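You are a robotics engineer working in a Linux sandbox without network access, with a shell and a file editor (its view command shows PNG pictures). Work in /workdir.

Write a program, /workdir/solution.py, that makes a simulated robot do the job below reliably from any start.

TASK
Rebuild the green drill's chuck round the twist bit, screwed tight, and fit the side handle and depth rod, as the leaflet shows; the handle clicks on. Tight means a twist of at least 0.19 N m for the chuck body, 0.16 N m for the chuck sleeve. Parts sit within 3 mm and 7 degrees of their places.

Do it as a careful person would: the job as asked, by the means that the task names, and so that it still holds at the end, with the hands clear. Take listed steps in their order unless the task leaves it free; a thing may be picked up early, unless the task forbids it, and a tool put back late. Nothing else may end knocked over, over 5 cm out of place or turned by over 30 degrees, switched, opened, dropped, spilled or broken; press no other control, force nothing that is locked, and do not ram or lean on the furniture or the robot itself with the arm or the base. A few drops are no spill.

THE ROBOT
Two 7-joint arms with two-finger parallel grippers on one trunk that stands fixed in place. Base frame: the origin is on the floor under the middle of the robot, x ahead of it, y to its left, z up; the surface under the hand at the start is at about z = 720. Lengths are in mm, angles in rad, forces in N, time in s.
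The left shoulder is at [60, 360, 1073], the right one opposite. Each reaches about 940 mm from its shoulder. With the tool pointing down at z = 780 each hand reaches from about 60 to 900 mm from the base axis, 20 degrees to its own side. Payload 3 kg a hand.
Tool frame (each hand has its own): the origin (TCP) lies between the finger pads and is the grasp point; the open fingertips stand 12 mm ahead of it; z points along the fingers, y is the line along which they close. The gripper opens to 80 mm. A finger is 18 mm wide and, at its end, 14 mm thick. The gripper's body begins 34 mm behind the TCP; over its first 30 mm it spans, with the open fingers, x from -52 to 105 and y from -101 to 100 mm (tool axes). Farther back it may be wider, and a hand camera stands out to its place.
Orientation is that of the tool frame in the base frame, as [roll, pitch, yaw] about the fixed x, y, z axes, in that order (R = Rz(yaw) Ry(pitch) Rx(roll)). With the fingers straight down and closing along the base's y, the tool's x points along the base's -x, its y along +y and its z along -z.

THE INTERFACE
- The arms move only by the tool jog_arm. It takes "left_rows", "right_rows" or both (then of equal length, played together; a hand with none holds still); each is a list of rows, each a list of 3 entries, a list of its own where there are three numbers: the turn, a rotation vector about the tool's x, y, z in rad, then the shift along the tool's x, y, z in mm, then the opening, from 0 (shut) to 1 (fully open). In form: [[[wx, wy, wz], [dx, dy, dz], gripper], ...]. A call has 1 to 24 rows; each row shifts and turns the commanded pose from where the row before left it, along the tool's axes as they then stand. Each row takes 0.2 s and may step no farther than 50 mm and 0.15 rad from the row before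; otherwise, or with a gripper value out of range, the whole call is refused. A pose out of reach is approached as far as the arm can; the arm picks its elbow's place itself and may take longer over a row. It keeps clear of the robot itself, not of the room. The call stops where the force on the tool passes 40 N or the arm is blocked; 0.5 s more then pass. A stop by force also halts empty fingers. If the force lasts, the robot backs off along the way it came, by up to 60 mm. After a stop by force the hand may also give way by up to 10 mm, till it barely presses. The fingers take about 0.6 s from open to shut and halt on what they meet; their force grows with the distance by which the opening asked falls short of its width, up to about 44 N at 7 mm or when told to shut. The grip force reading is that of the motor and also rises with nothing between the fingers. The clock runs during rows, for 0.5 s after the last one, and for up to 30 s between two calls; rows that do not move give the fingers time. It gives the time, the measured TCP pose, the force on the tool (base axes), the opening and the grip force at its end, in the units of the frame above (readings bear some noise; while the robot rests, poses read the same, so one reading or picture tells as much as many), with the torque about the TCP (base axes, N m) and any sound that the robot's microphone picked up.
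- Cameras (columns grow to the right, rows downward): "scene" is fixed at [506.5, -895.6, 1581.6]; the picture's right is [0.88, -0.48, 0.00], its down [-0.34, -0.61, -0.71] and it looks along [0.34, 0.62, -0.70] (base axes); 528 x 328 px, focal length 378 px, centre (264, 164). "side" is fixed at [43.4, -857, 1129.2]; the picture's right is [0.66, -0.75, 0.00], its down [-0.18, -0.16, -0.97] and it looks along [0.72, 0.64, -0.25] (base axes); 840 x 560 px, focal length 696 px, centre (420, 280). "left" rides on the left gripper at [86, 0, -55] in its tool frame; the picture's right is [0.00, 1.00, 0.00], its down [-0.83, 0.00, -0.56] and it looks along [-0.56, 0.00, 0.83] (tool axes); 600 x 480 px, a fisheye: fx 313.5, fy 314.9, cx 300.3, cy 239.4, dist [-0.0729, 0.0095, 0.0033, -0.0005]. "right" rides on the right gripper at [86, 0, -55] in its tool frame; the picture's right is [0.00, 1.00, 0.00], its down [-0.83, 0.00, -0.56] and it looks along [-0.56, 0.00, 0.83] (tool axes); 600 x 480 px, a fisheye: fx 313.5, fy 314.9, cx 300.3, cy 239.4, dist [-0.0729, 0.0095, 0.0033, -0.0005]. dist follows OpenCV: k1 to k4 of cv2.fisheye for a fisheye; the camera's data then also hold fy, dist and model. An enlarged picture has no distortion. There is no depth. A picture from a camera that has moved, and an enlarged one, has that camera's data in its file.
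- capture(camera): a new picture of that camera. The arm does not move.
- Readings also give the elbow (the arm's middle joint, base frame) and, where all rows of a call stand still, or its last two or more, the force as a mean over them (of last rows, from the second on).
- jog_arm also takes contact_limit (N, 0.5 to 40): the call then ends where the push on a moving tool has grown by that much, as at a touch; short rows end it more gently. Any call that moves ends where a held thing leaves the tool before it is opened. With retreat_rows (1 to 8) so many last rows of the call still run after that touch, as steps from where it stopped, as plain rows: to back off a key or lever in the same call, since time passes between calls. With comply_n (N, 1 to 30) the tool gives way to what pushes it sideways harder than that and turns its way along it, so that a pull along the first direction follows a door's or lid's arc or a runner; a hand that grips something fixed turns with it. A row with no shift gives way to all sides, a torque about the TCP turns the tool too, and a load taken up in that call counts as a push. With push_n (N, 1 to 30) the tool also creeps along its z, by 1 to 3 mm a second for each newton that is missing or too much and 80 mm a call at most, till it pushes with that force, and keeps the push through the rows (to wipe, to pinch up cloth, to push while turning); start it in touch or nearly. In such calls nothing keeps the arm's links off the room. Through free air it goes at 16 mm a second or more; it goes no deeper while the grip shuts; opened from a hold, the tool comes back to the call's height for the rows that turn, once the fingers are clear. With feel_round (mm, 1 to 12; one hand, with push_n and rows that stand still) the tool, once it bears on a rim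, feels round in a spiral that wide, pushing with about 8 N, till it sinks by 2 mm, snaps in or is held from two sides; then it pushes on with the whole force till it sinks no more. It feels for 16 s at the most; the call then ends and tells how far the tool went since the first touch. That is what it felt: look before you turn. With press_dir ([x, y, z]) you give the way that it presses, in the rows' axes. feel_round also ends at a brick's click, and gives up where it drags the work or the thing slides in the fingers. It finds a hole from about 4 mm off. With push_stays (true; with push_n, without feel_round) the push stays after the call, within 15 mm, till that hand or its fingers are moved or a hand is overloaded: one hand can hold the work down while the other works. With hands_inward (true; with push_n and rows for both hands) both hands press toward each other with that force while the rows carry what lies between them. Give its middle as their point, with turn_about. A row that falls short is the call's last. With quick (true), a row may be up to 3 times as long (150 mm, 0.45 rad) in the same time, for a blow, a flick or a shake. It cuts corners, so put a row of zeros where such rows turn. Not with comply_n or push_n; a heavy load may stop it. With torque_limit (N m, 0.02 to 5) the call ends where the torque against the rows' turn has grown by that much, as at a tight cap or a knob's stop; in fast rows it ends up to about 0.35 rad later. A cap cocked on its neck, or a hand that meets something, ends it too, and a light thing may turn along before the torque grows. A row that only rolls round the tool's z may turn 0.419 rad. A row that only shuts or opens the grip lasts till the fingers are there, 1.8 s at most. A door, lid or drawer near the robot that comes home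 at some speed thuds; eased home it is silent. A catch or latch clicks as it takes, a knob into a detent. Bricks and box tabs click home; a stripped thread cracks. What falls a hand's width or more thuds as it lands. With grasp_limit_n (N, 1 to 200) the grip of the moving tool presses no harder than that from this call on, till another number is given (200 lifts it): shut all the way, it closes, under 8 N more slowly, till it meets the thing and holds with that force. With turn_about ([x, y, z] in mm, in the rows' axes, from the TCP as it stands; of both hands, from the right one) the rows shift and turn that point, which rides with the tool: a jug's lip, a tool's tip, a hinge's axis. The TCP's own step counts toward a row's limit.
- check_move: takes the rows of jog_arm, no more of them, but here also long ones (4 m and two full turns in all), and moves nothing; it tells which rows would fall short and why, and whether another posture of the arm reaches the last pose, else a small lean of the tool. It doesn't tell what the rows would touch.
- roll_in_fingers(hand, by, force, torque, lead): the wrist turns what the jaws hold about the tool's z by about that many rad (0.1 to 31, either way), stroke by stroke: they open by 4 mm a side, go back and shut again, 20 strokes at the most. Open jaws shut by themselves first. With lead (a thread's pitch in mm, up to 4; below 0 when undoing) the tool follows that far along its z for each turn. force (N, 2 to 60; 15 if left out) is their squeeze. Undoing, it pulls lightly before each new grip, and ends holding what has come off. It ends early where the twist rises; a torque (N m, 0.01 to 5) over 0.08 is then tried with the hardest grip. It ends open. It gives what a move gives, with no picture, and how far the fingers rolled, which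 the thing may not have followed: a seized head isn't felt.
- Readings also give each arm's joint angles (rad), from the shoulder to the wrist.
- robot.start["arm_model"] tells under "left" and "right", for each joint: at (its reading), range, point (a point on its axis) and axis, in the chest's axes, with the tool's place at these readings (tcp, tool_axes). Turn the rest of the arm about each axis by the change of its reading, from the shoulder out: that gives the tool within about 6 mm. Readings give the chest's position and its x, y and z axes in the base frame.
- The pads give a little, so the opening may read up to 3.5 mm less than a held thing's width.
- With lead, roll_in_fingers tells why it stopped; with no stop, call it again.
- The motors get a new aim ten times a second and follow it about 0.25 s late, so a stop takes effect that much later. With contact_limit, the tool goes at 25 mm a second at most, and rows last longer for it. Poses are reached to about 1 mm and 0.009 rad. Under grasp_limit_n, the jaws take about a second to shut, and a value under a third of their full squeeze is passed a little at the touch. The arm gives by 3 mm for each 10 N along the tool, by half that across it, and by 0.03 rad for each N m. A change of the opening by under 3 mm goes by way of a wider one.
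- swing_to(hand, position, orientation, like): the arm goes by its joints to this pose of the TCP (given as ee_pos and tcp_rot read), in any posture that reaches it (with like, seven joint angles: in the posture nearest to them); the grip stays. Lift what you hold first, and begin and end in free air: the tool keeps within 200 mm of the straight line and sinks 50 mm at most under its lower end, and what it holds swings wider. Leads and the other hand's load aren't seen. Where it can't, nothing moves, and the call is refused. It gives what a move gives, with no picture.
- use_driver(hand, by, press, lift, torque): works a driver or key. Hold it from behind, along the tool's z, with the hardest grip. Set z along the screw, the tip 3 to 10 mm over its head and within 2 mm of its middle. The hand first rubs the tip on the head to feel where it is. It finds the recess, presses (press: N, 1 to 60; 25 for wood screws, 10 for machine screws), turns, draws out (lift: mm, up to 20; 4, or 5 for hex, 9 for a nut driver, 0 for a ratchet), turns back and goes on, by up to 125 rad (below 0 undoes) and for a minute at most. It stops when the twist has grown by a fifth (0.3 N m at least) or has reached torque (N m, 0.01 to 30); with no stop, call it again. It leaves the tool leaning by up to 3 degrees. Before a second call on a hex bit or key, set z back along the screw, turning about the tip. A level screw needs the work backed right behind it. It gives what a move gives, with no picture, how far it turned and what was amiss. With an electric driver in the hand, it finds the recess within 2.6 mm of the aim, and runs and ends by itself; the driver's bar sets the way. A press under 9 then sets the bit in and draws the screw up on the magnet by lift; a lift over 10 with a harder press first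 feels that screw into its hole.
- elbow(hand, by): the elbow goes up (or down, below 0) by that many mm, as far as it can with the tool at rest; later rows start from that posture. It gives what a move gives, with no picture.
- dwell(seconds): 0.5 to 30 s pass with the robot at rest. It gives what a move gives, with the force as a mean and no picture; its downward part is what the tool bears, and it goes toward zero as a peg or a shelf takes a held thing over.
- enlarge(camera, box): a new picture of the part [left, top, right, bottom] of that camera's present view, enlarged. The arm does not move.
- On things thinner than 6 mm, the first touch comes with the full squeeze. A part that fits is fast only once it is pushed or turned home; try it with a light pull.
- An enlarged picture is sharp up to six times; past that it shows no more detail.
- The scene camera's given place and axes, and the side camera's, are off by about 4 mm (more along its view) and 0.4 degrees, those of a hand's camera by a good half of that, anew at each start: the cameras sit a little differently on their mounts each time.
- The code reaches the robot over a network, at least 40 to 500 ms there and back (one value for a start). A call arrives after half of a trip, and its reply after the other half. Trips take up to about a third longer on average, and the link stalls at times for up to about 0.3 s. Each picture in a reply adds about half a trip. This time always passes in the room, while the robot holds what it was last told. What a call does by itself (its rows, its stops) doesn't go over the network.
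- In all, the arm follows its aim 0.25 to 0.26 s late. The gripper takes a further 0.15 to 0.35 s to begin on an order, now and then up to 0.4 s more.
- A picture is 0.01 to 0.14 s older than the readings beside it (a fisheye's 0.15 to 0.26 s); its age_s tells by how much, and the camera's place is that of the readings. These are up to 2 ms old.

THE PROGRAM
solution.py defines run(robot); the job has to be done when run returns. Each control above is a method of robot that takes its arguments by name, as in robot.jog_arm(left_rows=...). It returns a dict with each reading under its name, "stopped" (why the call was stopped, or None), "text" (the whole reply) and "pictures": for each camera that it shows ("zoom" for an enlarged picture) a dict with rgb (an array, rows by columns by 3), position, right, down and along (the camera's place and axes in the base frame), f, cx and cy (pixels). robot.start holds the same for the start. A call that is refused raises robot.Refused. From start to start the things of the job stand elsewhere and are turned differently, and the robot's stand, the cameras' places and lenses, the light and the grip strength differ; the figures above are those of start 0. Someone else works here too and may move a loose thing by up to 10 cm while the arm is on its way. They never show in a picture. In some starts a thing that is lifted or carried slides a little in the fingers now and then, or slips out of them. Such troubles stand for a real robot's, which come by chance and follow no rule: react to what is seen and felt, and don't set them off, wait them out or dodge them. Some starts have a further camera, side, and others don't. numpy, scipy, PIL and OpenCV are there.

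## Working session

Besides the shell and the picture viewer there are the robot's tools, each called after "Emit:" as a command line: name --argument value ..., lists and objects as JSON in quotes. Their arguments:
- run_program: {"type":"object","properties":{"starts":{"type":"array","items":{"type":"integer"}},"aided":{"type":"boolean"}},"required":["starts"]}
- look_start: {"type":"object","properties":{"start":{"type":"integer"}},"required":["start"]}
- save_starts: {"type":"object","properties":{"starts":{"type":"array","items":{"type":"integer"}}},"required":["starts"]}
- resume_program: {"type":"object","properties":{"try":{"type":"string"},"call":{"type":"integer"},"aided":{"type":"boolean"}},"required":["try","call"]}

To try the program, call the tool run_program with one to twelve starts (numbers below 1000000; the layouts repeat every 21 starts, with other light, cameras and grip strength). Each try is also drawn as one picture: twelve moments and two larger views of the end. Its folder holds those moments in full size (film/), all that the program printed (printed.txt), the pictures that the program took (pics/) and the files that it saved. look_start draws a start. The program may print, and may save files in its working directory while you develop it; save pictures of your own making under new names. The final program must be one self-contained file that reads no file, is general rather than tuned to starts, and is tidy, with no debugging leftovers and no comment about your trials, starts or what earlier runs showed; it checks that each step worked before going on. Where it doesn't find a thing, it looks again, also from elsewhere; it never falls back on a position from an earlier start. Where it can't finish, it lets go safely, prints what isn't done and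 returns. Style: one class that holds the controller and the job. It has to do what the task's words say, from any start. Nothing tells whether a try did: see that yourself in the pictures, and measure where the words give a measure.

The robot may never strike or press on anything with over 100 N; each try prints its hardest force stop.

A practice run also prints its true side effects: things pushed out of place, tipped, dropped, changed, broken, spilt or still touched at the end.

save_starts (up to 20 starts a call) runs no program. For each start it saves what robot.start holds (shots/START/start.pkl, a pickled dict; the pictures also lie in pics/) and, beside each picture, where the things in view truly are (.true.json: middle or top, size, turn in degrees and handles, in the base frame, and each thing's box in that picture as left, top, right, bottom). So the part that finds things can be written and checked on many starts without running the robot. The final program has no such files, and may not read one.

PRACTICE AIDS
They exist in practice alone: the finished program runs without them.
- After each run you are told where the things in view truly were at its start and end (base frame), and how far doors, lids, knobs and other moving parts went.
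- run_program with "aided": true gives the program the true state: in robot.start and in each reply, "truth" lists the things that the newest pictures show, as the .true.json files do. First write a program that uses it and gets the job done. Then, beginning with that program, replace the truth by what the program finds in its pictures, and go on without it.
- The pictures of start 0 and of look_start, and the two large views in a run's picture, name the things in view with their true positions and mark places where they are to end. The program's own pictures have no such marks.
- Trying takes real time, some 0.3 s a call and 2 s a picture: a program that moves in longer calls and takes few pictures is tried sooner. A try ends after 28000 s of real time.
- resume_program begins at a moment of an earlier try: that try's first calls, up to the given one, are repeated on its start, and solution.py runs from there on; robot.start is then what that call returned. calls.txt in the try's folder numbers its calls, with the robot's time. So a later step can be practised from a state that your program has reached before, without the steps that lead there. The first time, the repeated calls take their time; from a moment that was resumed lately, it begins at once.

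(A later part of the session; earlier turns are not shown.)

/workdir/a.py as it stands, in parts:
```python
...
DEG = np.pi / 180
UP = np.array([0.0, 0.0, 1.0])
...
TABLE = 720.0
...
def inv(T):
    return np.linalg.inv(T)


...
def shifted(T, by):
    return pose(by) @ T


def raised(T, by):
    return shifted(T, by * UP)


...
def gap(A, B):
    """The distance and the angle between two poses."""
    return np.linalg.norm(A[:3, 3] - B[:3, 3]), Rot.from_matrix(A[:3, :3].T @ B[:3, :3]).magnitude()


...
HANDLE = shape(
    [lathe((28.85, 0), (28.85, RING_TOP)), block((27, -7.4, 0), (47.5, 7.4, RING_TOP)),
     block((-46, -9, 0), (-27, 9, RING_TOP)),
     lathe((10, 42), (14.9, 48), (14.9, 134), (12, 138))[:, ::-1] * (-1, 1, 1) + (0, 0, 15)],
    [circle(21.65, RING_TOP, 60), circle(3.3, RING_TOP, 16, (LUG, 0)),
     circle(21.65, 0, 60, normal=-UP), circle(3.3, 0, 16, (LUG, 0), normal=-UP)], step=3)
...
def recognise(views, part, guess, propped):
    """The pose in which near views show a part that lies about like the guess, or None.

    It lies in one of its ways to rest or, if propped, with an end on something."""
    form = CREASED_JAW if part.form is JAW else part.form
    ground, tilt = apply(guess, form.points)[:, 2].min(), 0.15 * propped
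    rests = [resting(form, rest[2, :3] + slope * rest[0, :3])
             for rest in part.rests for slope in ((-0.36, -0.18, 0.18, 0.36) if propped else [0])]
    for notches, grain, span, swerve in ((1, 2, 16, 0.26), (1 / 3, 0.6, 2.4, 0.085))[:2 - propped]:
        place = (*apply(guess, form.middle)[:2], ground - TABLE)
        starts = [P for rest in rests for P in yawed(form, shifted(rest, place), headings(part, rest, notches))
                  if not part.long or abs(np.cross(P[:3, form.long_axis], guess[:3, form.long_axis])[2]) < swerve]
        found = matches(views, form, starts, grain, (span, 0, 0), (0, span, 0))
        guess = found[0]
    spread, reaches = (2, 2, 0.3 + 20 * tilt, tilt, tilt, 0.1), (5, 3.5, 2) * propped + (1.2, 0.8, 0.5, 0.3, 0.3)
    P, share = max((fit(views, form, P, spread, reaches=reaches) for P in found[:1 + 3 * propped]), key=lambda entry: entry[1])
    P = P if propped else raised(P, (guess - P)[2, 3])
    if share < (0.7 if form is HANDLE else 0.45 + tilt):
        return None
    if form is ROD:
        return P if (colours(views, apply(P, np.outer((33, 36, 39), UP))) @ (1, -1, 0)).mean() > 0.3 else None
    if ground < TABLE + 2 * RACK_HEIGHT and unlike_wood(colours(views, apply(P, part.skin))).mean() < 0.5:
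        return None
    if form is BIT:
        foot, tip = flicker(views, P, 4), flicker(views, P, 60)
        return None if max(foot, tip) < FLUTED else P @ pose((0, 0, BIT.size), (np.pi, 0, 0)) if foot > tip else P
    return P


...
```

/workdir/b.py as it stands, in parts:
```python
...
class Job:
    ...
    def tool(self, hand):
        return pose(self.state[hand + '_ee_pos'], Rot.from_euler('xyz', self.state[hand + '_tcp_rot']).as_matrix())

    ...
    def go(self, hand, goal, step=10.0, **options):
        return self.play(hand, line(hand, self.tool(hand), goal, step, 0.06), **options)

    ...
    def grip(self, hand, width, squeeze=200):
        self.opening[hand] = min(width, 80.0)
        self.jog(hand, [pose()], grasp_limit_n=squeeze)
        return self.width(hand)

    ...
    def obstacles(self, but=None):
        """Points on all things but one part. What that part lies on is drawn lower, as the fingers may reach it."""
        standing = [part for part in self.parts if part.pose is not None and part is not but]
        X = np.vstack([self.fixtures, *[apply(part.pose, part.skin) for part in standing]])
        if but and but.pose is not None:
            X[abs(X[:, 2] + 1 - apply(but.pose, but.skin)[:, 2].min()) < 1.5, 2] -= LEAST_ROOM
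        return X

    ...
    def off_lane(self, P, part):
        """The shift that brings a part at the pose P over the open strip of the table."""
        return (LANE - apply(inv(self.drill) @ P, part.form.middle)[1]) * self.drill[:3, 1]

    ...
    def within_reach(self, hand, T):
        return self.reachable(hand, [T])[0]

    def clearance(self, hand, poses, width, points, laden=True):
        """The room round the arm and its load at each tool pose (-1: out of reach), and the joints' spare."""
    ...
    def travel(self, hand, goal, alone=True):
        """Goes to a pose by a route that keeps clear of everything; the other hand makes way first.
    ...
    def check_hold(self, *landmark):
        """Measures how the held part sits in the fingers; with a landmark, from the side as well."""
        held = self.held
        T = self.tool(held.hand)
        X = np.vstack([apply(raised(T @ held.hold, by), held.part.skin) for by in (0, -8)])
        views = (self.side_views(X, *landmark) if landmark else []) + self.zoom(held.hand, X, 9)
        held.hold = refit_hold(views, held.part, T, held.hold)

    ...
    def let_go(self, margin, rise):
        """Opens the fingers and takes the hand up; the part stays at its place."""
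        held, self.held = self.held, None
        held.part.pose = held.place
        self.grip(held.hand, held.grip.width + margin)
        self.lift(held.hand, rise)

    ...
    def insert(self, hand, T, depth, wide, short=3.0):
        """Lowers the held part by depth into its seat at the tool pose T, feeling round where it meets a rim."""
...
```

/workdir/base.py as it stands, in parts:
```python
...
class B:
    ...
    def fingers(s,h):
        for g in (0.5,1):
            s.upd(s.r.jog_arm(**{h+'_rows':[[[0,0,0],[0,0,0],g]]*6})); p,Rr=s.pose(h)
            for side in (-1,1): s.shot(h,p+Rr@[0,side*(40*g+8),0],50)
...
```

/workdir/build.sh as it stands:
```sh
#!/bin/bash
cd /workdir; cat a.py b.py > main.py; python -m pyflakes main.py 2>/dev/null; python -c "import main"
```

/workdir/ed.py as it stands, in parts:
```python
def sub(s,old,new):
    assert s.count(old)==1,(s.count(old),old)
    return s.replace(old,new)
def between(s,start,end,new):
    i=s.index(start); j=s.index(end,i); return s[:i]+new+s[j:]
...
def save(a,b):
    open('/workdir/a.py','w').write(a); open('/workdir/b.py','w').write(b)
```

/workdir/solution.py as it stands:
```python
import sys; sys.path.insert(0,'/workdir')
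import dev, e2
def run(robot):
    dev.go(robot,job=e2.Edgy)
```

```bash
cd /workdir && tail -c +25001 b.py
```

```text
 for (i, P), T, free, slack in zip(options, poses[::len(rises)], rooms, spare):
                    if free >= LEAST_ROOM and slack > 0.02:
                        cost = 3 / free + 0.05 / slack + 0.05 * abs(wrist_yaw(hand, T)) + T[2, 2] + 1
                        cost += 0.3 * self.whim() + grip.rough * grip.width / 50
                        found.append(Record(hand=hand, grip=grip, key=(hand, id(grip)), index=i, place=P, cost=cost))
        return found

    def best_end(self, part, way, places, margin, rises):
        """The best of the places to which the hand and the grip of a way can bring a part, or None."""
        ends = [end for end in self.ways(part, places, margin, rises, [way.grip]) if end.hand == way.hand]
        return min(ends, key=lambda end: end.cost, default=None)

    def free_places(self, part, rests):
        """Poses in which a part can be set down in front of the drill, where both hands reach it."""
        tree = cKDTree(self.obstacles(part)[:, :2])
        spots = apply(self.drill, list(product(range(-300, 150, 25), (-130, -155, -180), [0]))) * (1, 1, 0)
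        merit = np.minimum(tree.query(spots[:, :2])[0], 0.5 * part.form.size + 90) + [10 * self.whim() for _ in spots]
        spot = spots[np.argmax(merit - 0.2 * abs(spots[:, 1]) - 0.3 * abs(apply(inv(self.drill), spots)[:, 1] - LANE))]
        places = [shifted(P, spot) for rest in rests for P in yawed(part.form, rest, headings(part, rest, 30 / part.notch))]
        return [P for P in places if tree.query(apply(P, part.skin)[:, :2])[0].min() > 12
                and apply(inv(self.drill) @ P, part.skin)[:, 1].min() > TABLE_EDGE + 15]

    def plan(self, part, goal):
        """The next grip on a part, if there is one, and where it leads: to the goal, or to the table on the way there."""
        rises = (0, *self.rises(part))
        picks = self.ways(part, [part.pose], 22, rises, part.grips)
        ends = self.ways(part, [goal], 10, (6, 18), [grip for grip in part.grips if grip.final])
        as_it_lies = resting(part.form, part.pose[2, :3])
        rests = [rest for rest in part.stands if rest[2, 2] > min(0.9, part.pose[2, 2] + 0.5)]
        rests += [as_it_lies] * int(part.pose[2, 2] < 0.9)
        stops = None
        for leg in range(4 if picks else 0):
            best = {way.key: way for way in sorted(ends, key=lambda way: -way.cost)}
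            pairs = [(pick, best[pick.key]) for pick in picks if pick.key in best]
            if pairs:
                return *min(pairs, key=lambda pair: pair[0].cost + pair[1].cost), leg == 0
            stops = stops or self.ways(part, self.free_places(part, rests), 22, (0, 45), part.grips)
            onward = {}
            for way in stops:
                if way.key in best:
                    onward[way.index] = min(onward.get(way.index, np.inf), way.cost + best[way.key].cost)
            ends = [Record(**{**vars(way), 'cost': way.cost + onward[way.index]}) for way in stops if way.index in onward]
        places = self.free_places(part, [as_it_lies])
        for pick in sorted(self.ways(part, [part.pose], 14, rises, rough_grips(part)), key=lambda way: way.cost):
            end = self.best_end(part, pick, places, 14, (2, 45))
            if end:
                return pick, end, False
        return None

    def way_out(self, part):
        """The level shift that brings a part, without meeting anything, to a more open place within easier reach."""
        points, X = self.obstacles(part), apply(part.pose, part.skin)[::3, :2]
        tree, least, found = cKDTree(points[:, :2]), min(2, distance(part.pose, part.boxes, points)) - 1.5, {}
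        for yaw in np.arange(0, 360, 10) * DEG:
            for length in range(0, 201, 10):
                shift = length * upright(yaw=yaw)[:3, 0]
                P = shifted(part.pose, shift)
                if distance(P, part.boxes, points) < least:
                    break
                free = min(tree.query(X + shift[:2])[0].min(), 70)
                far = min(np.linalg.norm(X.mean(0) + (shift - self.shoulder(hand))[:2]) for hand in SIDE)
                found[free - max(far, 760) - 0.3 * np.linalg.norm(self.off_lane(P, part)) - 0.05 * length] = shift
        return found[max(found)]

    def fingertip_on(self, part, shift):
        """The hand and the tool's pose with which one fingertip has most room to draw a part by the shift."""
        X, points, found = apply(part.pose, part.skin), self.obstacles(part), {}
        top = X[X[:, 2] > X[:, 2].max() - 1].mean(0)
        touches = [(-45, 0), (-22, 0), (22, 0), (0, 0), (0, -7), (0, 7), (-8, -15), (8, 15)]
        poses = [tips_at(top, yaw, lean) @ pose((along, side, 0))
                 for yaw, (lean, along), side in product(range(0, 360, 15), touches, (-47, 47))]
        for hand in SIDE:
            path = [shifted(T, share * shift) for T in poses for share in (0, 0.25, 0.5, 1)]
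            rooms, spare = np.reshape(self.clearance(hand, path, 80, points), (2, len(poses), -1)).min(2)
            found.update({3 / free + 0.05 / slack + T[2, 2]: (hand, T)
                          for T, free, slack in zip(poses, rooms, spare) if free > 1.2 and slack > 0.02})
        if part.depth or not shift.any() or not found:
            raise RuntimeError(f'the {part.name} cannot be reached where it lies')
        return found[min(found)]

    def drag(self, part):
        """Draws a part that cannot be gripped into the open, with one fingertip pressed on its top."""
        shift = self.way_out(part)
        hand, T = self.fingertip_on(part, shift)
        self.opening[hand] = 80.0
        self.travel(hand, raised(T, 20))
        self.go(hand, raised(T, -7), 1.5, contact_limit=2)
        touched = abs(self.tool(hand) - T)[2, 3] < 4
        if touched:
            self.go(hand, shifted(self.tool(hand), shift), 6, push_n=4, press_dir=(-T[2, :3]).tolist())
        self.lift(hand, 25)
        self.lose(part, shifted(part.pose, shift * touched), 'had to be drawn into the open')

    @staticmethod
    def rises(part):
        """How far over its grip a hand halts before it takes a part, and how far it then lifts the part."""
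        return (14, part.depth + 14) if part.depth else (32, 45)

    def take(self, part, way, end, last_leg):
        """Grips a part; a loose one is measured once more first."""
        hand, grip, rise = way.hand, way.grip, self.rises(part)[0]
        self.opening[hand] = min(grip.width + (14 if grip.rough else 22), 80.0)
        self.travel(hand, raised(way.place @ grip.pose, rise))
        part.pose = way.place
        if not part.depth:
            yaws = (0, -3, 3, -6, 6)[:len(headings(part, part.pose))]
            part.pose, share = self.measure(hand, part.form, way.place, 7, yaws)
            if share < (0.25 if self.troubles else 0.45):
                self.lose(part, way.place, 'is not where it was')
        T = part.pose @ grip.pose
        self.settle(hand, raised(T, rise))
        if lowest(T, hand_boxes(grip.width)[:2]) < TABLE + self.ground(apply(T, (0, 0, 12))) + 1:
            self.go(hand, raised(T, 4), 5, contact_limit=5)
            self.go(hand, raised(T, -2), 0.8, contact_limit=2)
        else:
            self.go(hand, T, 5, contact_limit=5)
        least = 3 if grip.rough else max(3, grip.width - 4.5)
        if gap(self.tool(hand), T)[0] > 3 or not least < self.grip(hand, 0) < grip.width + 2:
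            self.lose(part, part.pose, 'does not come between the fingers')
        hold = pose((inv(self.tool(hand)) @ T)[:3, 3] * (1, 0, 1)) @ inv(grip.pose)
        self.held = Record(hand=hand, part=part, grip=grip, hold=hold, place=end.place, last_leg=last_leg, tries=0)
        self.heard, part.pose, part.depth = '', None, 0

    def hover(self, rise, *landmark):
        """Carries the held part to that height over its place; checks over the open table how it sits in the fingers."""
        held = self.held
        P = raised(held.place, rise)
        if not held.last_leg:
            stop = P @ inv(held.hold)
        else:
            stop = P @ inv(held.hold) if landmark else self.tool(held.hand)
            aside = self.off_lane(stop @ held.hold, held.part)
            stop = shifted(stop, aside * (np.linalg.norm(aside) > 55))
            rooms = self.clearance(held.hand, [raised(stop, by) for by in (0, 45, 130)], held.grip.width, self.obstacles())[0]
            stop = raised(stop, (0, 45, 130)[np.argmax(rooms > 6)]) if rooms.max() > 6 else P @ inv(held.hold)
        if gap(stop, self.tool(held.hand))[0] > 1:
            self.travel(held.hand, self.within_reach(held.hand, stop))
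        if held.last_leg or held.part.long and not held.grip.rough:
            self.check_hold(*landmark)
        if held.last_leg:
            self.travel(held.hand, self.within_reach(held.hand, P @ inv(held.hold)))
        return held.hand, held.place @ inv(held.hold)

    def let_go(self, margin, rise):
        """Opens the fingers and takes the hand up; the part stays at its place."""
        held, self.held = self.held, None
        held.part.pose = held.place
        self.grip(held.hand, held.grip.width + margin)
        self.lift(held.hand, rise)

    def set_down(self):
        """Stands the held part on the table, by touch: it may have slid in the fingers."""
        held = self.held
        hand, T = self.hover(45)
        if not self.go(hand, raised(T, 6), 5, contact_limit=4):
            self.go(hand, raised(T, -6), 0.8, contact_limit=2)
        off = (self.tool(hand) - T)[:3, 3]
        if off[2] > 20:
            raise RuntimeError(f'something lies where the {held.part.name} was to stand')
        held.place = shifted(held.place, off * (1, 1, 0))
        self.let_go(14 if held.grip.rough else 22, 32)
        if held.grip.rough:
            self.lose(held.part, held.place, 'had to be moved into the open')

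    def put_aside(self):
        """Sets the held part down at a fresh place."""
        held, part = self.held, self.held.part
        as_held = resting(part.form, (self.tool(held.hand) @ held.hold)[2, :3])
        for rests in (*[[rest] for rest in part.rests], [as_held]):
            end = self.best_end(part, held, self.free_places(part, rests), 14, (2, 45))
            if end:
                held.place, held.last_leg = end.place, False
                return self.set_down()
        raise RuntimeError(f'there is no place to set the {part.name} down')

    def fetch(self, part, seat, hidden, rise, *landmark):
        """Brings a part to rise over its seat, in which that much of it will be hidden.

        Returns the hand and the tool's pose at the seat."""
        part.seat, held = Record(pose=seat, hidden=hidden, depth=rise - 14), self.held
        if held and held.last_leg and held.tries < 2:
            held.place, held.tries = (self.best_end(part, held, [seat], 10, (6, 18)) or held).place, held.tries + 1
        elif held:
            self.put_aside()
        for _ in range(6):
            if not self.held:
                step, lift, plan = 4 if part.depth else 10, self.rises(part)[1], self.plan(part, seat)
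                if plan is None:
                    self.drag(part)
                self.take(part, *plan)
                self.go(self.held.hand, raised(self.tool(self.held.hand), lift), step)
            if self.held.last_leg:
                return self.hover(rise, *landmark)
            self.set_down()
        raise RuntimeError(f'the {part.name} does not come into the right grip')

    # ------------------------------------------------------------ joining

    def insert(self, hand, T, depth, wide, short=3.0):
        """Lowers the held part by depth into its seat at the tool pose T, feeling round where it meets a rim."""
        self.settle(hand, raised(T, depth + 4), 0.4)
        self.go(hand, raised(T, -3), 2, contact_limit=3)
        if self.tool(hand)[2, 3] > T[2, 3] + short:
            self.press(hand, 8)
        for _ in range(3):
            before = self.tool(hand)[2, 3]
            if before < T[2, 3] + short:
                return
            self.press(hand, 8, feel_round=wide)
            if self.tool(hand)[2, 3] > before - 3.5:
                break
        if self.tool(hand)[2, 3] > T[2, 3] + short:
            raise RuntimeError(f'the {self.held.part.name} does not go in')

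    def stroke(self, first, last):
        """The right wrist's yaws at the ends of a stroke, given in degrees from the line from shoulder to chuck."""
        out = self.drill[:2, 3] - self.shoulder('right')[:2]
        return np.arctan2(out[1], out[0]) + first * DEG, np.arctan2(out[1], out[0]) + last * DEG

    def turn(self, hand, grip, by, step, pitch=0.0, **options):
        """Turns the hand round the axis of the part that it would hold with that grip, following a thread."""
        rows = int(abs(by) / step) + 1
        onward = upright(pitch * by / rows / 2 / np.pi * UP, by / rows)
        return self.jog(hand, [inv(grip.pose) @ onward @ grip.pose] * rows, **options)

    def tighten(self, hand, grip, axis, last, torque):
        """Turns on in ever smaller steps. Tells whether the twist has come up to torque."""
        self.grip(hand, 0)
        twists = [0.0]
        while len(twists) < 30 and wrist_yaw(hand, self.tool(hand)) > last:
            turn = np.clip((torque - twists[-1]) / 2.5, 0.015, 0.06)
            self.jog(hand, [inv(grip.pose) @ upright(yaw=-turn) @ grip.pose, pose(), pose()])
            lever = (self.tool(hand)[:3, 3] - axis) / 1000
            twists.append(abs(self.state[hand + '_moment'][2] + np.cross(lever, self.state[hand + '_ft_force'])[2]))
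            if min(twists[-2:]) > torque or min(twists[-8:]) > 0.8 * torque:
                return True
            if len(twists) > 6 and max(twists[-3:]) < 0.25 * torque:
                break
        return False

    def screw(self, part, seat, pitch, stroke, step, torque):
        """Screws a part that stands on its thread down to the height seat, stroke by stroke, and tightens it."""
        hand, grip, axis = 'right', part.grips[0], part.pose[:3, 3].copy()
        first, last = stroke
        self.opening[hand] = grip.width + 18
        self.travel(hand, self.within_reach(hand, upright(axis + 30 * UP, first) @ grip.pose))
        self.go(hand, upright(axis, first) @ grip.pose, 5, contact_limit=5)
        for _ in range(int(1.6 * (axis[2] - seat) / pitch * 2 * np.pi / (first - last)) + 4):
            self.settle(hand, upright(axis, first) @ grip.pose, 0.8)
            self.grip(hand, 0, 26)
            stopped = self.turn(hand, grip, last - first, step, pitch, torque_limit=0.5 * torque)
            axis[2] = max(seat, axis[2] - (first - wrist_yaw(hand, self.tool(hand))) * pitch / 2 / np.pi)
            part.pose = upright(axis)
            if stopped and self.tighten(hand, grip, axis, last - 5 * DEG, torque):
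                self.grip(hand, grip.width + 18)
                self.lift(hand, 35)
                part.pose = upright((*axis[:2], seat))
                return
            self.grip(hand, grip.width + 12)
            self.turn(hand, grip, first - wrist_yaw(hand, self.tool(hand)), step)
        raise RuntimeError(f'the {part.name} does not come tight')

    def sits(self, hand, part):
        """Tells whether pictures show a part in its seat, neither higher nor lower, and notes how it is turned."""
        P, form = part.pose, sunk(part.form, part.seat.hidden)
        X = apply(P, part.skin[part.skin[:, 2] > form.floor])
        starts = [P @ upright(2.5 * UP, a * DEG) for a in ([0] if part.round else range(-3, 4))]
        for _ in range(3):
            views = self.zoom(hand, X, 8)
            seen = search(views, form, starts, 0.5, 1.5 * views[0].camera[:3, 0], 4.5 * UP)
            about = upright(P[:3, 3], yaw_of(views[0].camera))
            seen, share = fit(views, form, seen, (1, 0.03, 3, 0.005, 0.005, 0.02), about)
            if share > 0.45 and abs(seen[2, 3] - P[2, 3]) < 2.5 and (part is not self.bit or flicker(views[-1:], seen, 60) > FLUTED):
                part.pose = upright(P[:3, 3], yaw_of(seen))
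                return True
            self.lift(hand, 15)
        return False

    def leave(self, margin, rise):
        """Lets go of the held part and checks that it stays in its seat."""
        hand, part, self.heard = self.held.hand, self.held.part, ''
        self.let_go(margin, rise)
        if not self.sits(hand, part) or 'thud' in self.heard:
            self.lose(part, part.pose, 'does not stay in its place')

    # ------------------------------------------------------------ the steps

    def rake_sleeve(self, rod):
        """If no hand can grip the sleeve, draws it out with the rod set into its hole, and puts the rod back."""
        sleeve = self.sleeve
        if not self.ways(sleeve, [sleeve.pose], 22, (0, 45), sleeve.grips):
            shift = self.way_out(sleeve)
            onward = shift / max(1, np.linalg.norm(shift))
            hook = pose(raised(sleeve.pose, 29)[:3, 3], 13 * DEG * np.cross(UP, onward)) @ pose((0, 0, -7))
            if self.held or self.plan(rod, hook):
                hand, T = self.fetch(rod, hook, 0, 45)
                self.settle(hand, raised(T, 22), 1)
                if self.go(hand, T, 3, contact_limit=4) and gap(self.tool(hand), T)[0] > 7:
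                    raise RuntimeError('the depth rod does not go into the chuck sleeve')
                self.go(hand, shifted(T, shift), 6)
                sleeve.pose = shifted(sleeve.pose, shift - 6 * onward)
                self.lift(hand, 30)
        if self.held:
            hand, T = self.fetch(rod, rod.hole.pose, rod.hole.hidden, 45, RACK, self.rack)
            self.insert(hand, T, 30, 3, short=5)
            self.leave(16, 20)
            rod.depth = rod.hole.depth
        rod.seat = None

    def fit_handle(self, handle):
        hand, T = self.fetch(handle, self.drill @ pose((0, 0, -21.6)), 0, 52)
        self.heard = ''
        self.insert(hand, T, 22, 3, short=10)
        self.press(hand, 15)
        if 'snap' not in self.heard:
            self.press(hand, 30)
        if self.tool(hand)[2, 3] > T[2, 3] + 2.5:
            raise RuntimeError('the side handle does not click on')
        self.leave(20, 45)

    def set_body(self, body):
        hand, T = self.fetch(body, upright(self.drill[:3, 3] + 9.3 * UP), 0, 23)
        self.insert(hand, T, 8, 3, short=4.4)
        self.leave(18, 30)

    def screw_body(self, body):
        self.screw(body, self.drill[2, 3] + 4.2, 1.27, self.stroke(185, -88), 0.3, 0.3)
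        seen, share = self.measure('right', FACE, body.pose, 1.5, range(0, 120, 4), height=0.7)
        if share < 0.6:
            raise RuntimeError('the chuck body does not sit in its place')
        body.pose = seen

    def fit_jaw(self, jaw):
        number = [other is jaw for other in self.jaws].index(True)
        slot = self.body.pose @ upright(yaw=number * 120 * DEG) @ pose((SLOT, 0, BODY_TOP - SLOT_DEPTH))
        hand, T = self.fetch(jaw, slot, SLOT_DEPTH, 42)
        self.insert(hand, raised(T, 3), 12, 2, short=5)
        self.leave(9, 25)

    def fit_bit(self, bit):
        hand, T = self.fetch(bit, raised(self.body.pose, BODY_TOP - SLOT_DEPTH), 33, 46, BODY, self.body.pose)
        self.insert(hand, T, 32, 3, short=5)
        self.press(hand, 10)
        self.leave(16, 20)

    def set_sleeve(self, sleeve):
        hand, T = self.fetch(sleeve, raised(self.body.pose, 16), 0, 104)
        self.settle(hand, raised(T, 100), 1)
        self.go(hand, raised(T, 40), 5, contact_limit=5)
        self.insert(hand, T, 34, 3, short=4)
        self.leave(18, 30)

    def screw_sleeve(self, sleeve):
        self.screw(sleeve, self.body.pose[2, 3] + 11.5, 1.5, self.stroke(192, 117), 0.14, 0.26)
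        if not self.sits('right', sleeve):
            raise RuntimeError('the chuck sleeve does not sit in its place')

    def fit_rod(self, rod):
        hand, T = self.fetch(rod, self.handle.pose @ pose((LUG, 0, RING_TOP - 30)), 29, 45, SLEEVE, self.sleeve.pose)
        self.insert(hand, T, 30, 3, short=5)
        self.press(hand, 10)
        self.leave(16, 20)

    def back_off(self):
        """Takes the hands up until they are clear of everything; an empty one opens first."""
        for hand in SIDE:
            if not self.held and gap(self.tool(hand), HOME[hand])[0] > 15:
                self.grip(hand, self.width(hand) + 10)
            for _ in range(8):
                if self.clearance(hand, [self.tool(hand)], self.width(hand), self.obstacles())[0][0] > LEAST_ROOM + 2:
                    break
                self.go(hand, raised(self.tool(hand), 15), 5, contact_limit=15)

    def recover(self, part):
        """Finds a lost part. Tells whether it has dropped into its seat and needs no push."""
        self.locate(part)
        far = gap(part.pose, part.seat.pose)[0] if part.seat else np.inf
        if far > 2.5 or part.pose[2, 2] < np.cos(4 * DEG) or part is self.handle:
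            return False
        part.pose, part.depth = part.seat.pose, 0
        return True

    def attempt(self, step, *parts):
        """Does a step, with fresh tries after a trouble. Returns what went wrong last, if it stays undone."""
        self.troubles = []
        for _ in range(16):
            try:
                if self.troubles:
                    self.back_off()
                if not any(part.pose is None and not self.held and self.recover(part) for part in parts):
                    step(*parts)
                return None
            except (RuntimeError, ValueError, self.robot.Refused) as error:
                trouble = str(error)
                print(f'Trouble: {trouble}.')
                self.troubles.append(trouble)
                if 'slipped' not in trouble and self.troubles.count(trouble) == 5:
                    break
        return trouble

    def finish(self):
        """Sets down what is still held, and takes both hands home."""
        if self.held:
            self.put_aside()
        for hand in SIDE:
            self.park(hand)

    def run(self):
        left = [(self.rake_sleeve, self.rod), (self.fit_handle, self.handle), (self.set_body, self.body),
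                (self.screw_body, self.body), *[(self.fit_jaw, jaw) for jaw in self.jaws], (self.fit_bit, self.bit),
                (self.set_sleeve, self.sleeve), (self.screw_sleeve, self.sleeve), (self.fit_rod, self.rod)]
        trouble = self.attempt(self.survey)
        while left and not trouble:
            trouble = self.attempt(*left[0])
            left = left if trouble else left[1:]
        self.attempt(self.finish)
        if trouble:
            print(f"Not fitted: {', '.join(dict.fromkeys(part.name for _, part in left))}; {trouble}.")
        else:
            print('The chuck is rebuilt and tight; the side handle and the depth rod are on.')


def run(robot):
    Job(robot).run()
```

```bash
cd /workdir && cp a.py old/a_c8.py && cp b.py old/b_c8.py && cat ed.py && cat e2.py && cat dev.py | head -120
```

```text
def sub(s,old,new):
    assert s.count(old)==1,(s.count(old),old)
    return s.replace(old,new)
def between(s,start,end,new):
    i=s.index(start); j=s.index(end,i); return s[:i]+new+s[j:]
a=open('/workdir/a.py').read(); b=open('/workdir/b.py').read()
def save(a,b):
    open('/workdir/a.py','w').write(a); open('/workdir/b.py','w').write(b)
# dev: the real job with induced drops
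from dev import *
import dev, os
class Droppy(Job):
    p={'twist bit':1,'depth rod':1}; other=.25; most=1
    def __init__(s,r):
        super().__init__(r); s.t_drop=None; s.rng=np.random.default_rng(); s.count={}
    def take(s,part,*a):
        super().take(part,*a); n=s.count.get(id(part),0)
        s.t_drop=s.state['time']+s.rng.uniform(1.0,11) if s.rng.random()<s.p.get(part.name,s.other) and n<s.most else None
    def call(s,control,**kw):
        h=s.held
        if h and s.t_drop and 'push_n' not in kw and 'grasp_limit_n' not in kw:
            key=h.hand+'_rows'; left=s.t_drop-s.state['time']; rows=kw.get(key)
            if left<0 or rows and left<.2*len(rows):
                w=min(1,(h.grip.width+6)/80); k=max(0,int(left/.2))
                if not rows: kw={key:[[[0]*3,[0]*3,w]]*2}
                else:
                    rows=rows+[[[0]*3,[0]*3,0]]*4; kw={**kw,key:(rows[:k]+[[r[0],r[1],w] for r in rows[k:k+4]])[:24]}
                s.t_drop=None; s.held=None; s.opening[h.hand]=80*w; s.count[id(h.part)]=s.count.get(id(h.part),0)+1
                super().call('jog_arm',**kw); P=s.tool(h.hand)@h.hold
                dev.log('DROP',h.part.name,fmt(P),'last_leg',h.last_leg)
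                s.lose(h.part,P,'slipped (induced)')
        return super().call(control,**kw)
    def truth(s,part):
        nm=part.name.split()[1]
        return [(t['centre'],t['yaw'],t['tilt'],t['foot_top_z']) for t in getattr(s.robot,'last_truth',[]) if nm in t['name']]
    def locate(s,part):
        t0=s.state['time']; s.call('capture',camera='scene'); dev.log('TRUTH',part.name,'heard',s.heard,'last',part.last_seen,s.truth(part))
        super().locate(part)
        dev.log('FOUND',part.name,apply(part.pose,part.form.middle),'up',part.pose[2,:3],'axis',part.pose[:3,2],s.truth(part),'t%.0f'%(s.state['time']-t0))
class Edgy(Droppy):
    """dropped thin parts are first pushed against the plate"""
    p={'twist bit':1,'chuck jaw':.6,'depth rod':.5}; other=0
    def __init__(s,r):
        super().__init__(r); s.pushed=set(); s.force=None
    def take(s,part,way,end,last):
        super().take(part,way,end,last)
        if not last: s.t_drop=None
        elif s.t_drop: s.t_drop=s.state['time']+s.rng.uniform(4.5,7.5)
    def way_out(s,part):
        sh,s.force=s.force,None
        sh=super().way_out(part) if sh is None else sh
        dev.log('WAYOUT',sh); return sh
    def plan(s,part,goal):
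        if id(part) not in s.pushed and s.count.get(id(part)) and abs(part.pose[2,2])<.5 and part.pose[2,3]<735:
            s.pushed.add(id(part)); X=apply(part.pose,part.skin); c=X.mean(0); y=np.clip(c[1],s.drill[1,3]-120,s.drill[1,3]+25)
            s.force=np.array([(717-c[0]) if part.long else 721-X[:,0].max(),y-c[1],0]); return None
        return super().plan(part,goal)
"""dev harness: records replies, logs to log.txt, draws overlays"""
import pickle, os, time, sys, glob, traceback, shutil, builtins, numpy as np, cv2
import main
from main import *
np.set_printoptions(precision=2, suppress=True, linewidth=220)
LOG=None
def log(*a):
    if LOG: LOG.write(' '.join(str(x) for x in a)+'\n'); LOG.flush()
    else: builtins.print(*a)
def dec(r):
    for p in r.get('pictures',{}).values(): p['rgb']=cv2.imdecode(p['rgb'],1)
    return r
def load(run,n): return dec(pickle.load(open(f'/workdir/runs/{run}/rec/{n:04d}.pkl','rb'))[2])
def views(run): return pickle.load(open(f'/workdir/runs/{run}/views.pkl','rb'))
def view(run,n,V=None):
    d=(V or views(run))[n]; p=list(load(run,n)['pictures'].values())[0]
    return view_of(p,d['camera'],d['hiders']),d
def fmt(T): return f"{T[:3,3]} yaw{np.degrees(yaw_of(T)):.1f} tilt{np.degrees(np.arccos(np.clip(T[2,2],-1,1))):.1f}"
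class Rec:
    """records replies; replays the first `upto` calls of run `src` before going live"""
    def __init__(s, robot, src=None, upto=0, save=True):
        s._r=robot; s.n=0; s.src=src and f'/workdir/runs/{src}'; s.upto=upto; s.save=save; s.truth={}; s.cpu=time.process_time()
        s.Refused=robot.Refused if robot is not None else type('Refused',(Exception,),{})
        s.start=pickle.load(open(f'{s.src}/rec/start.pkl','rb')) if src else robot.start
        if save: os.makedirs('rec',exist_ok=True); pickle.dump(s.start,open('rec/start.pkl','wb'))
    def __getattr__(s,name):
        def f(**kw):
            s.n+=1; cpu=time.process_time()-s.cpu
            if s.n<=s.upto:
                fn=f'{s.src}/rec/{s.n:04d}.pkl'
                if not os.path.exists(fn): raise SystemExit('end of record')
                n0,k0,r=pickle.load(open(fn,'rb'))
                if n0!=name: raise SystemExit(f'replay differs at {s.n}: {n0} vs {name}')
                if s.save: os.link(fn,f'rec/{s.n:04d}.pkl')
                dec(r)
            else:
                try: r=getattr(s._r,name)(**kw)
                except s.Refused as e: log('REFUSED',name,e); s.n-=1; raise
                if s.save:
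                    c=dict(r); c['pictures']={k:{**p,'rgb':cv2.imencode('.png',p['rgb'])[1]} for k,p in r.get('pictures',{}).items()}
                    pickle.dump((name,kw,c),open(f'rec/{s.n:04d}.pkl','wb'))
            s.t=r.get('time',0)
            if name not in('enlarge','capture') and not (name=='dwell' and kw['seconds']<=.5):
                h=kw.get('hand') or ('left' if 'left_rows' in kw else 'right')
                o=' '.join(f"{k.replace('_rows','').replace('contact_limit','cl')}={len(v) if 'rows' in k else v}" for k,v in kw.items() if k not in('press_dir','like','orientation','position'))
                ex=[l for l in r['text'].split('\n') if not l.startswith(('time','left','right','chest','stops so far'))]
                ex=' | '.join(ex); ex=ex.replace(' (left hand)','').replace(' (right hand)','')
                if 'changed by as much' in ex: ex=ex[:ex.index('the force on the tool changed')]+'CONTACT'+(ex[ex.index('heard'):] if 'heard' in ex else '')
                fr=sys._getframe(1); st=[]
                while fr:
                    if fr.f_code.co_filename.endswith('main.py') and fr.f_code.co_name not in('call','jog','play','go','run','attempt'): st.append(fr.f_code.co_name)
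                    fr=fr.f_back
                log(f"#{s.n} t={r.get('time')} {'<'.join(st[:2])} {'' if name=='jog_arm' else name} {o} p={r.get(h+'_ee_pos')} F={r.get(h+'_ft_force')} Mz={r.get(h+'_moment')[2]} w={r.get(h+'_width')} {'cpu%.1f'%cpu if cpu>1.5 else ''} {ex[:330]}".replace(', ',' '))
            if r.get('truth'): s.last_truth=r['truth']
            s.cpu=time.process_time()
            return r
        return f
def overlay(view,form,T,text=''):
    im=(255*(np.clip(np.exp(view.log)-12,0,255)[:,:,::-1]/255.)**.7).astype(np.uint8).copy()
    for u,v in project(view,apply(T,seen_edges(view,form,T)[:,:3]))-.5:
        if abs(u)<3000 and abs(v)<3000: cv2.circle(im,(int(u*16),int(v*16)),20,(0,255,0),-1,cv2.LINE_AA,4)
    cv2.putText(im,text,(4,im.shape[0]-10),0,.7,(0,255,255),2)
    return im
NAMES={'HANDLE':'handle','BODY':'body','FACE':'body','SLEEVE':'sleeve','JAW':'jaw','BIT':'bit','ROD':'rod'}
def form_name(form):
    for k,v in vars(main).items():
        if v is form: return k
    for k in NAMES:
        v=getattr(main,k)
        if form.solids and v.solids and form.solids[0] is v.solids[0]: return k
    return 'X'
def true_of(rec,name,near):
    c=[t for t in getattr(rec,'last_truth',[]) if name in t['name']]
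    return min(c,key=lambda t:np.linalg.norm(near-t['centre'])) if c else None
def rig(rec,pics=True):
    fit0=main.fit
    def fit1(views,form,T,*a,**k):
        P,share=fit0(views,form,T,*a,**k); nm=form_name(form); who=sys._getframe(1).f_code.co_name
        if who=='measure': who=sys._getframe(2).f_code.co_name
        txt=''
        if nm in NAMES:
            full=getattr(main,'BODY' if nm=='FACE' else nm).points; c=apply(P,(full.min(0)+full.max(0))/2); t=true_of(rec,NAMES[nm],c)
            if t: txt=f"err{np.round(c-t['centre'],1)} true yaw{t['yaw']} tilt{t['tilt']} z{t['foot_top_z']}"
        log('  fit',rec.n,who,nm,fmt(P),f'share={share:.2f}',txt)
        if pics:
            os.makedirs('ov',exist_ok=True)
            for i,v in enumerate(views): cv2.imwrite(f'ov/{rec.n:04d}_{who}_{nm}{i}.jpg',overlay(v,form,P,f'{share:.2f}'))
        return P,share
    main.fit=fit1
    def say(*a): log('>>>',rec.n,*a); builtins.print(f'#{rec.n} t={rec.t}',*a)
    main.print=say
    pic0=Job.picture; rec.views={}
    def pic1(self,hand,*a,**k):
        v=pic0(self,hand,*a,**k); fr=sys._getframe(1); st=[]
        while fr: st.append(fr.f_code.co_name); fr=fr.f_back
        rec.views[rec.n]=dict(hand=hand,camera=v.camera,hiders=v.hiders,T=self.tool(hand),hold=self.held and self.held.hold,part=self.held and self.held.part.name,stack=st,truth=getattr(rec,'last_truth',None),width=self.width(hand))
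        if pics: pickle.dump(rec.views,open('views.pkl','wb'))
        return v
    Job.picture=pic1
    plan0=Job.plan
    def plan1(self,part,*a,**k):
        t0=time.process_time(); r=plan0(self,part,*a,**k)
        if r is None: log('  plan none',part.name); return r
        w,e=r[:2]
        log('  plan',part.name,w.hand,'grip',([g is w.grip for g in part.grips]+[True]).index(True),'at',np.round(split(w.hand,w.place@w.grip.pose)/([1]*3+[DEG]*4)),'to',np.round(split(w.hand,e.place@w.grip.pose)/([1]*3+[DEG]*4)),r[2],f'{w.cost:.2f} {e.cost:.2f} cpu{time.process_time()-t0:.1f}')
        return r
    Job.plan=plan1
def go(robot,src=None,upto=0,job=None):
    global LOG
    LOG=open('log.txt','w'); shutil.copy('/workdir/main.py','main_used.py')
    rec=Rec(robot,src,upto); rig(rec)
    try: (job or Job)(rec).run()
    except Exception: log(traceback.format_exc()); builtins.print(traceback.format_exc()[-500:])
    log('END t',rec.t,'cpu',time.process_time())
if __name__=='__main__':
    rec=Rec(None,sys.argv[1],10**6,save=False); os.chdir('/workdir/tmp'); rig(rec); Job(rec).run()
```

```bash
cd /workdir && cat > tmp/e_c8_1.py <<'EOF'
import sys; sys.path.insert(0,'/workdir')
from ed import *
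b=between(b,"    def hover(self, rise, *landmark):","    def let_go(",'''    def open_stops(self, T, rises):
        """Tool poses like T that have room, with the held part over the open table and so much higher."""
        held = self.held
        aside = self.off_lane(T @ held.hold, held.part)
        poses = [shifted(T, aside * (np.linalg.norm(aside) > 55) + by * UP) for by in rises]
        rooms = self.clearance(held.hand, poses, held.grip.width, self.obstacles())[0]
        return [T for T, free in zip(poses, rooms) if free > 6]

    def carry(self, T):
        if max(gap(T, self.tool(self.held.hand)) / np.array([1, 2 * DEG])) > 1:
            self.travel(self.held.hand, self.within_reach(self.held.hand, T))

    def hover(self, rise, *landmark):
        """Carries the held part to that height over its place; checks over the open table how it sits in the fingers.

        A thin part that was picked up lying is turned upright close to the table."""
        held = self.held
        P = raised(held.place, rise)
        T, stop = self.tool(held.hand), P @ inv(held.hold)
        if held.last_leg:
            if landmark and (T @ held.hold)[2, 2] < 0.9:
                for low in self.open_stops(stop, TABLE - P[2, 3] + np.array([25, 60, 100, 150]))[:1]:
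                    self.carry(low)
            stop = [*self.open_stops(stop if landmark else T, (0, 45, 130)), stop][0]
        self.carry(stop)
        if held.last_leg or held.part.long and not held.grip.rough:
            self.check_hold(*landmark)
        if held.last_leg:
            self.carry(P @ inv(held.hold))
        return held.hand, held.place @ inv(held.hold)

''')
b=sub(b,"self.go(hand, shifted(self.tool(hand), shift), 6, push_n=4","self.go(hand, shifted(self.tool(hand), shift), 2, push_n=4")
a=sub(a,"if share < (0.7 if form is HANDLE else 0.45 + tilt):","if share < (0.7 if form is HANDLE else 0.5 + 0.1 * propped):")
save(a,b)
EOF
python tmp/e_c8_1.py && ./build.sh; grep -n "fit.*recognise\|fit.*<genexpr>" runs/02[3-6]*/log.txt | grep -E " (BIT|ROD|BODY|SLEEVE|X) " | sed -E 's/.*runs\/([0-9_a-z]+).*fit ([0-9]+) ([^ ]+) ([A-Z]+).*share=([0-9.]+)(.*)/\1 \2 \3 \4 \5 \6/' | cut -c1-110 | awk '$5<0.62 && $5>0.4' | head -40
```

```text
023_start20 297 <genexpr> BIT 0.60  err[-0.4  3.1  0.2] true yaw-151.0 tilt90 z[720.0, 726.0]
023_start20 324 <genexpr> BIT 0.59  err[-0.1 -0.3 -0.2] true yaw-118.0 tilt90 z[719.0, 727.0]
023_start4 299 <genexpr> BIT 0.55  err[ 4.4  2.8 -0.1] true yaw-73.0 tilt90 z[720.0, 726.0]
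023_start4 484 <genexpr> ROD 0.56  err[-1.2  1.6  3.3] true yaw-102.0 tilt93 z[714.0, 738.0]
023_start4 484 <genexpr> ROD 0.47  err[0.5 4.6 1.4] true yaw-102.0 tilt93 z[714.0, 738.0]
023_start4 484 <genexpr> ROD 0.54  err[-7.   2.2  2.6] true yaw-102.0 tilt93 z[714.0, 738.0]
023_start4 491 <genexpr> ROD 0.43  err[27.5 -3.7  3.3] true yaw-102.0 tilt93 z[714.0, 738.0]
023_start4 521 <genexpr> ROD 0.55  err[-1.4  1.6  3.2] true yaw-102.0 tilt93 z[714.0, 738.0]
023_start4 521 <genexpr> ROD 0.55  err[-7.7  1.5  1.5] true yaw-102.0 tilt93 z[714.0, 738.0]
023_start4 521 <genexpr> ROD 0.44  err[-14.5   1.    3. ] true yaw-102.0 tilt93 z[714.0, 738.0]
023_start4 528 <genexpr> ROD 0.45  err[43.5 -6.4  3.1] true yaw-102.0 tilt93 z[714.0, 738.0]
023_start4 528 <genexpr> ROD 0.43  err[41.2 -4.6  1.2] true yaw-102.0 tilt93 z[714.0, 738.0]
023_start4 528 <genexpr> ROD 0.41  err[30.1 -3.4  3.2] true yaw-102.0 tilt93 z[714.0, 738.0]
025_start49 273 <genexpr> BIT 0.56  err[-1.5  0.8 -0.1] true yaw0.0 tilt90 z[719.0, 727.0]
025_start49 300 <genexpr> BIT 0.59  err[ 1.1  2.9 -0.3] true yaw-92.0 tilt90 z[720.0, 726.0]
025_start49 361 <genexpr> BIT 0.48  err[  52.3 -603.6    0.5] true yaw-53.0 tilt90 z[719.0, 727.0]
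025_start49 361 <genexpr> BIT 0.61  err[  54.5 -603.4    8.5] true yaw-53.0 tilt90 z[719.0, 727.0]
025_start49 361 <genexpr> BIT 0.60  err[  53.9 -603.7    9.4] true yaw-53.0 tilt90 z[719.0, 727.0]
025_start49 361 <genexpr> BIT 0.61  err[  51.4 -604.9   13.8] true yaw-53.0 tilt90 z[719.0, 727.0]
025_start49 361 <genexpr> BIT 0.59  err[  54.1 -604.2    9.1] true yaw-53.0 tilt90 z[719.0, 727.0]
025_start49 383 <genexpr> BIT 0.52  err[ -25.  -315.    -0.1] true yaw-53.0 tilt90 z[719.0, 727.0]
025_start49 383 <genexpr> BIT 0.51  err[ -24.1 -290.1   12.3] true yaw-53.0 tilt90 z[719.0, 727.0]
025_start49 383 <genexpr> BIT 0.50  err[ -24.1 -282.3   12.3] true yaw-53.0 tilt90 z[719.0, 727.0]
025_start49 383 <genexpr> BIT 0.48  err[ -24.7 -312.4    6.3] true yaw-53.0 tilt90 z[719.0, 727.0]
025_start49 391 <genexpr> BIT 0.52  err[ -26.1 -340.2   -0.2] true yaw-53.0 tilt90 z[719.0, 727.0]
025_start49 391 <genexpr> BIT 0.43  err[ -26.6 -341.5   12.5] true yaw-53.0 tilt90 z[719.0, 727.0]
025_start49 405 <genexpr> BIT 0.46  err[-357.2  -34.6    4.9] true yaw-53.0 tilt90 z[719.0, 727.0]
025_start49 420 <genexpr> BIT 0.55  err[-116.7 -136.2   -0.3] true yaw-53.0 tilt90 z[719.0, 727.0]
025_start49 420 <genexpr> BIT 0.45  err[-116.6 -139.1    5.9] true yaw-53.0 tilt90 z[719.0, 727.0]
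025_start49 420 <genexpr> BIT 0.44  err[-118.2 -139.2    6.1] true yaw-53.0 tilt90 z[719.0, 727.0]
025_start49 420 <genexpr> BIT 0.42  err[-118.  -139.2    5.3] true yaw-53.0 tilt90 z[719.0, 727.0]
025_start49 444 <genexpr> BIT 0.44  err[-167.  -209.8   12. ] true yaw-53.0 tilt90 z[719.0, 727.0]
025_start49 444 <genexpr> BIT 0.43  err[-167.3 -206.6   12.7] true yaw-53.0 tilt90 z[719.0, 727.0]
025_start50 262 <genexpr> BIT 0.55  err[11.8  3.4 -1. ] true yaw-67.0 tilt90 z[754.0, 762.0]
026_start45 410 <genexpr> BIT 0.55  err[  3.6   3.7 -11.1] true yaw48.0 tilt76 z[718.0, 749.0]
026_start45 424 <genexpr> BIT 0.58  err[  4.2   3.4 -11.2] true yaw48.0 tilt76 z[718.0, 749.0]
026_start47 354 <genexpr> BIT 0.49  err[298.  181.  719.1] true yaw-55.0 tilt90 z[-1.0, 7.0]
026_start47 360 <genexpr> BIT 0.49  err[298.3 136.5 719.1] true yaw-55.0 tilt90 z[-1.0, 7.0]
026_start47 378 <genexpr> BIT 0.58  err[450.2  78.5 719.7] true yaw-55.0 tilt90 z[-1.0, 7.0]
026_start47 378 <genexpr> BIT 0.45  err[452.7  87.  728.7] true yaw-55.0 tilt90 z[-1.0, 7.0]
```

```bash
cd /workdir && python - <<'EOF'
from ed import *
a=sub(a,"if share < (0.7 if form is HANDLE else 0.5 + 0.1 * propped):","if share < (0.7 if form is HANDLE else 0.45 + tilt if part.long else 0.5):")
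save(a,b)
EOF
./build.sh; cp solution.py wrapper.py; cp main.py solution.py
```

```text
(no output)
```

Emit:
run_program --starts '[61,62,66,73]' --aided false

```text
start 61: the program ran to its end; ended at 1047 s after 466 calls; force stops 0; side effects: none; picture: runs/027_start61/film.png
truly, at the start (base frame, mm): chuck jaw middle [775.0, 231.0, 761.0], turned -90.0 degrees; chuck jaw middle [775.0, 181.0, 761.0], turned -90.0 degrees; chuck jaw middle [775.0, 131.0, 761.0], turned -90.0 degrees; lacing twist bit middle [825.0, 180.0, 772.0], turned -90.0 degrees; depth rod middle [825.0, 120.0, 787.0], turned -90.0 degrees; side handle middle [630.0, -24.0, 735.0], turned 120.0 degrees; chuck body middle [584.0, -280.0, 736.0], turned -53.0 degrees; chuck sleeve middle [779.0, -388.0, 738.0], turned 49.0 degrees
truly, at the end (base frame, mm): chuck jaw middle [783.0, -72.0, 978.0], turned 68.0 degrees; chuck jaw middle [771.0, -81.0, 978.0], turned -173.0 degrees; chuck jaw middle [785.0, -87.0, 978.0], turned -52.0 degrees; lacing twist bit middle [780.0, -80.0, 1009.0], turned -42.0 degrees; depth rod middle [780.0, -120.0, 969.0], turned -14.0 degrees; side handle middle [780.0, -35.0, 933.0], turned -90.0 degrees; chuck body middle [780.0, -80.0, 961.0], turned -52.0 degrees; chuck sleeve middle [780.0, -80.0, 973.0], turned 66.0 degrees
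Trouble: the chuck jaw slipped out of the fingers.
Trouble: the depth rod does not go in.
The chuck is rebuilt and tight; the side handle and the depth rod are on.

start 62: the program ran to its end; ended at 1033 s after 412 calls; force stops 0; side effects: none; picture: runs/027_start62/film.png
truly, at the start (base frame, mm): chuck jaw middle [775.0, 281.0, 761.0], turned -90.0 degrees; chuck jaw middle [775.0, 231.0, 761.0], turned -90.0 degrees; chuck jaw middle [775.0, 181.0, 761.0], turned -90.0 degrees; lacing twist bit middle [825.0, 230.0, 772.0], turned -90.0 degrees; depth rod middle [825.0, 170.0, 787.0], turned -90.0 degrees; side handle middle [822.0, 76.0, 735.0], turned 13.0 degrees; chuck body middle [700.0, -173.0, 736.0], turned -74.0 degrees; chuck sleeve middle [591.0, -185.0, 738.0], turned -120.0 degrees
truly, at the end (base frame, mm): chuck jaw middle [786.0, -24.0, 978.0], turned 46.0 degrees; chuck jaw middle [772.0, -28.0, 978.0], turned 166.0 degrees; chuck jaw middle [783.0, -38.0, 978.0], turned -74.0 degrees; lacing twist bit middle [780.0, -30.0, 1009.0], turned -35.0 degrees; depth rod middle [779.0, -70.0, 969.0], turned -21.0 degrees; side handle middle [780.0, 15.0, 933.0], turned -90.0 degrees; chuck body middle [780.0, -30.0, 961.0], turned -74.0 degrees; chuck sleeve middle [780.0, -30.0, 973.0], turned 176.0 degrees
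Trouble: the side handle had to be drawn into the open.
The chuck is rebuilt and tight; the side handle and the depth rod are on.

start 66: the program ran to its end; ended at 1033 s after 423 calls; force stops 0; side effects: none; picture: runs/027_start66/film.png
truly, at the start (base frame, mm): chuck jaw middle [775.0, 181.0, 761.0], turned -90.0 degrees; chuck jaw middle [775.0, 131.0, 761.0], turned -90.0 degrees; chuck jaw middle [775.0, 81.0, 761.0], turned -90.0 degrees; lacing twist bit middle [825.0, 130.0, 772.0], turned -90.0 degrees; depth rod middle [825.0, 70.0, 787.0], turned -90.0 degrees; side handle middle [669.0, 132.0, 735.0], turned 122.0 degrees; chuck body middle [656.0, -159.0, 736.0], turned -32.0 degrees; chuck sleeve middle [650.0, -300.0, 738.0], turned -43.0 degrees
truly, at the end (base frame, mm): chuck jaw middle [780.0, -122.0, 978.0], turned 88.0 degrees; chuck jaw middle [773.0, -133.0, 978.0], turned -152.0 degrees; chuck jaw middle [787.0, -134.0, 978.0], turned -31.0 degrees; lacing twist bit middle [780.0, -130.0, 1009.0], turned -64.0 degrees; depth rod middle [781.0, -170.0, 969.0], turned -29.0 degrees; side handle middle [779.0, -85.0, 933.0], turned -89.0 degrees; chuck body middle [780.0, -130.0, 961.0], turned -32.0 degrees; chuck sleeve middle [780.0, -130.0, 973.0], turned 105.0 degrees
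Trouble: the chuck sleeve is not where it was.
The chuck is rebuilt and tight; the side handle and the depth rod are on.

start 73: the program ran to its end; ended at 1505 s after 603 calls; force stops 0; side effects: none; picture: runs/027_start73/film.png
truly, at the start (base frame, mm): chuck jaw middle [775.0, 181.0, 761.0], turned -90.0 degrees; chuck jaw middle [775.0, 131.0, 761.0], turned -90.0 degrees; chuck jaw middle [775.0, 81.0, 761.0], turned -90.0 degrees; lacing twist bit middle [825.0, 130.0, 772.0], turned -90.0 degrees; depth rod middle [825.0, 70.0, 787.0], turned -90.0 degrees; side handle middle [665.0, -21.0, 735.0], turned -88.0 degrees; chuck body middle [709.0, -385.0, 736.0], turned -148.0 degrees; chuck sleeve middle [679.0, -171.0, 738.0], turned -172.0 degrees
truly, at the end (base frame, mm): chuck jaw middle [780.0, -122.0, 978.0], turned 92.0 degrees; chuck jaw middle [773.0, -134.0, 978.0], turned -149.0 degrees; chuck jaw middle [788.0, -134.0, 978.0], turned -28.0 degrees; lacing twist bit middle [780.0, -130.0, 1009.0], turned -59.0 degrees; depth rod middle [779.0, -170.0, 969.0], turned -19.0 degrees; side handle middle [781.0, -85.0, 933.0], turned -91.0 degrees; chuck body middle [780.0, -130.0, 961.0], turned -148.0 degrees; chuck sleeve middle [780.0, -130.0, 973.0], turned -158.0 degrees
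Trouble: the side handle slipped out of the fingers.
Trouble: the chuck jaw slipped out of the fingers.
Trouble: the chuck jaw slipped out of the fingers.
Trouble: the chuck jaw does not come between the fingers.
Trouble: the chuck jaw slipped out of the fingers.
Trouble: the chuck jaw slipped out of the fingers.
Trouble: the chuck sleeve does not go in.
Trouble: the depth rod does not go in.
The chuck is rebuilt and tight; the side handle and the depth rod are on.
```

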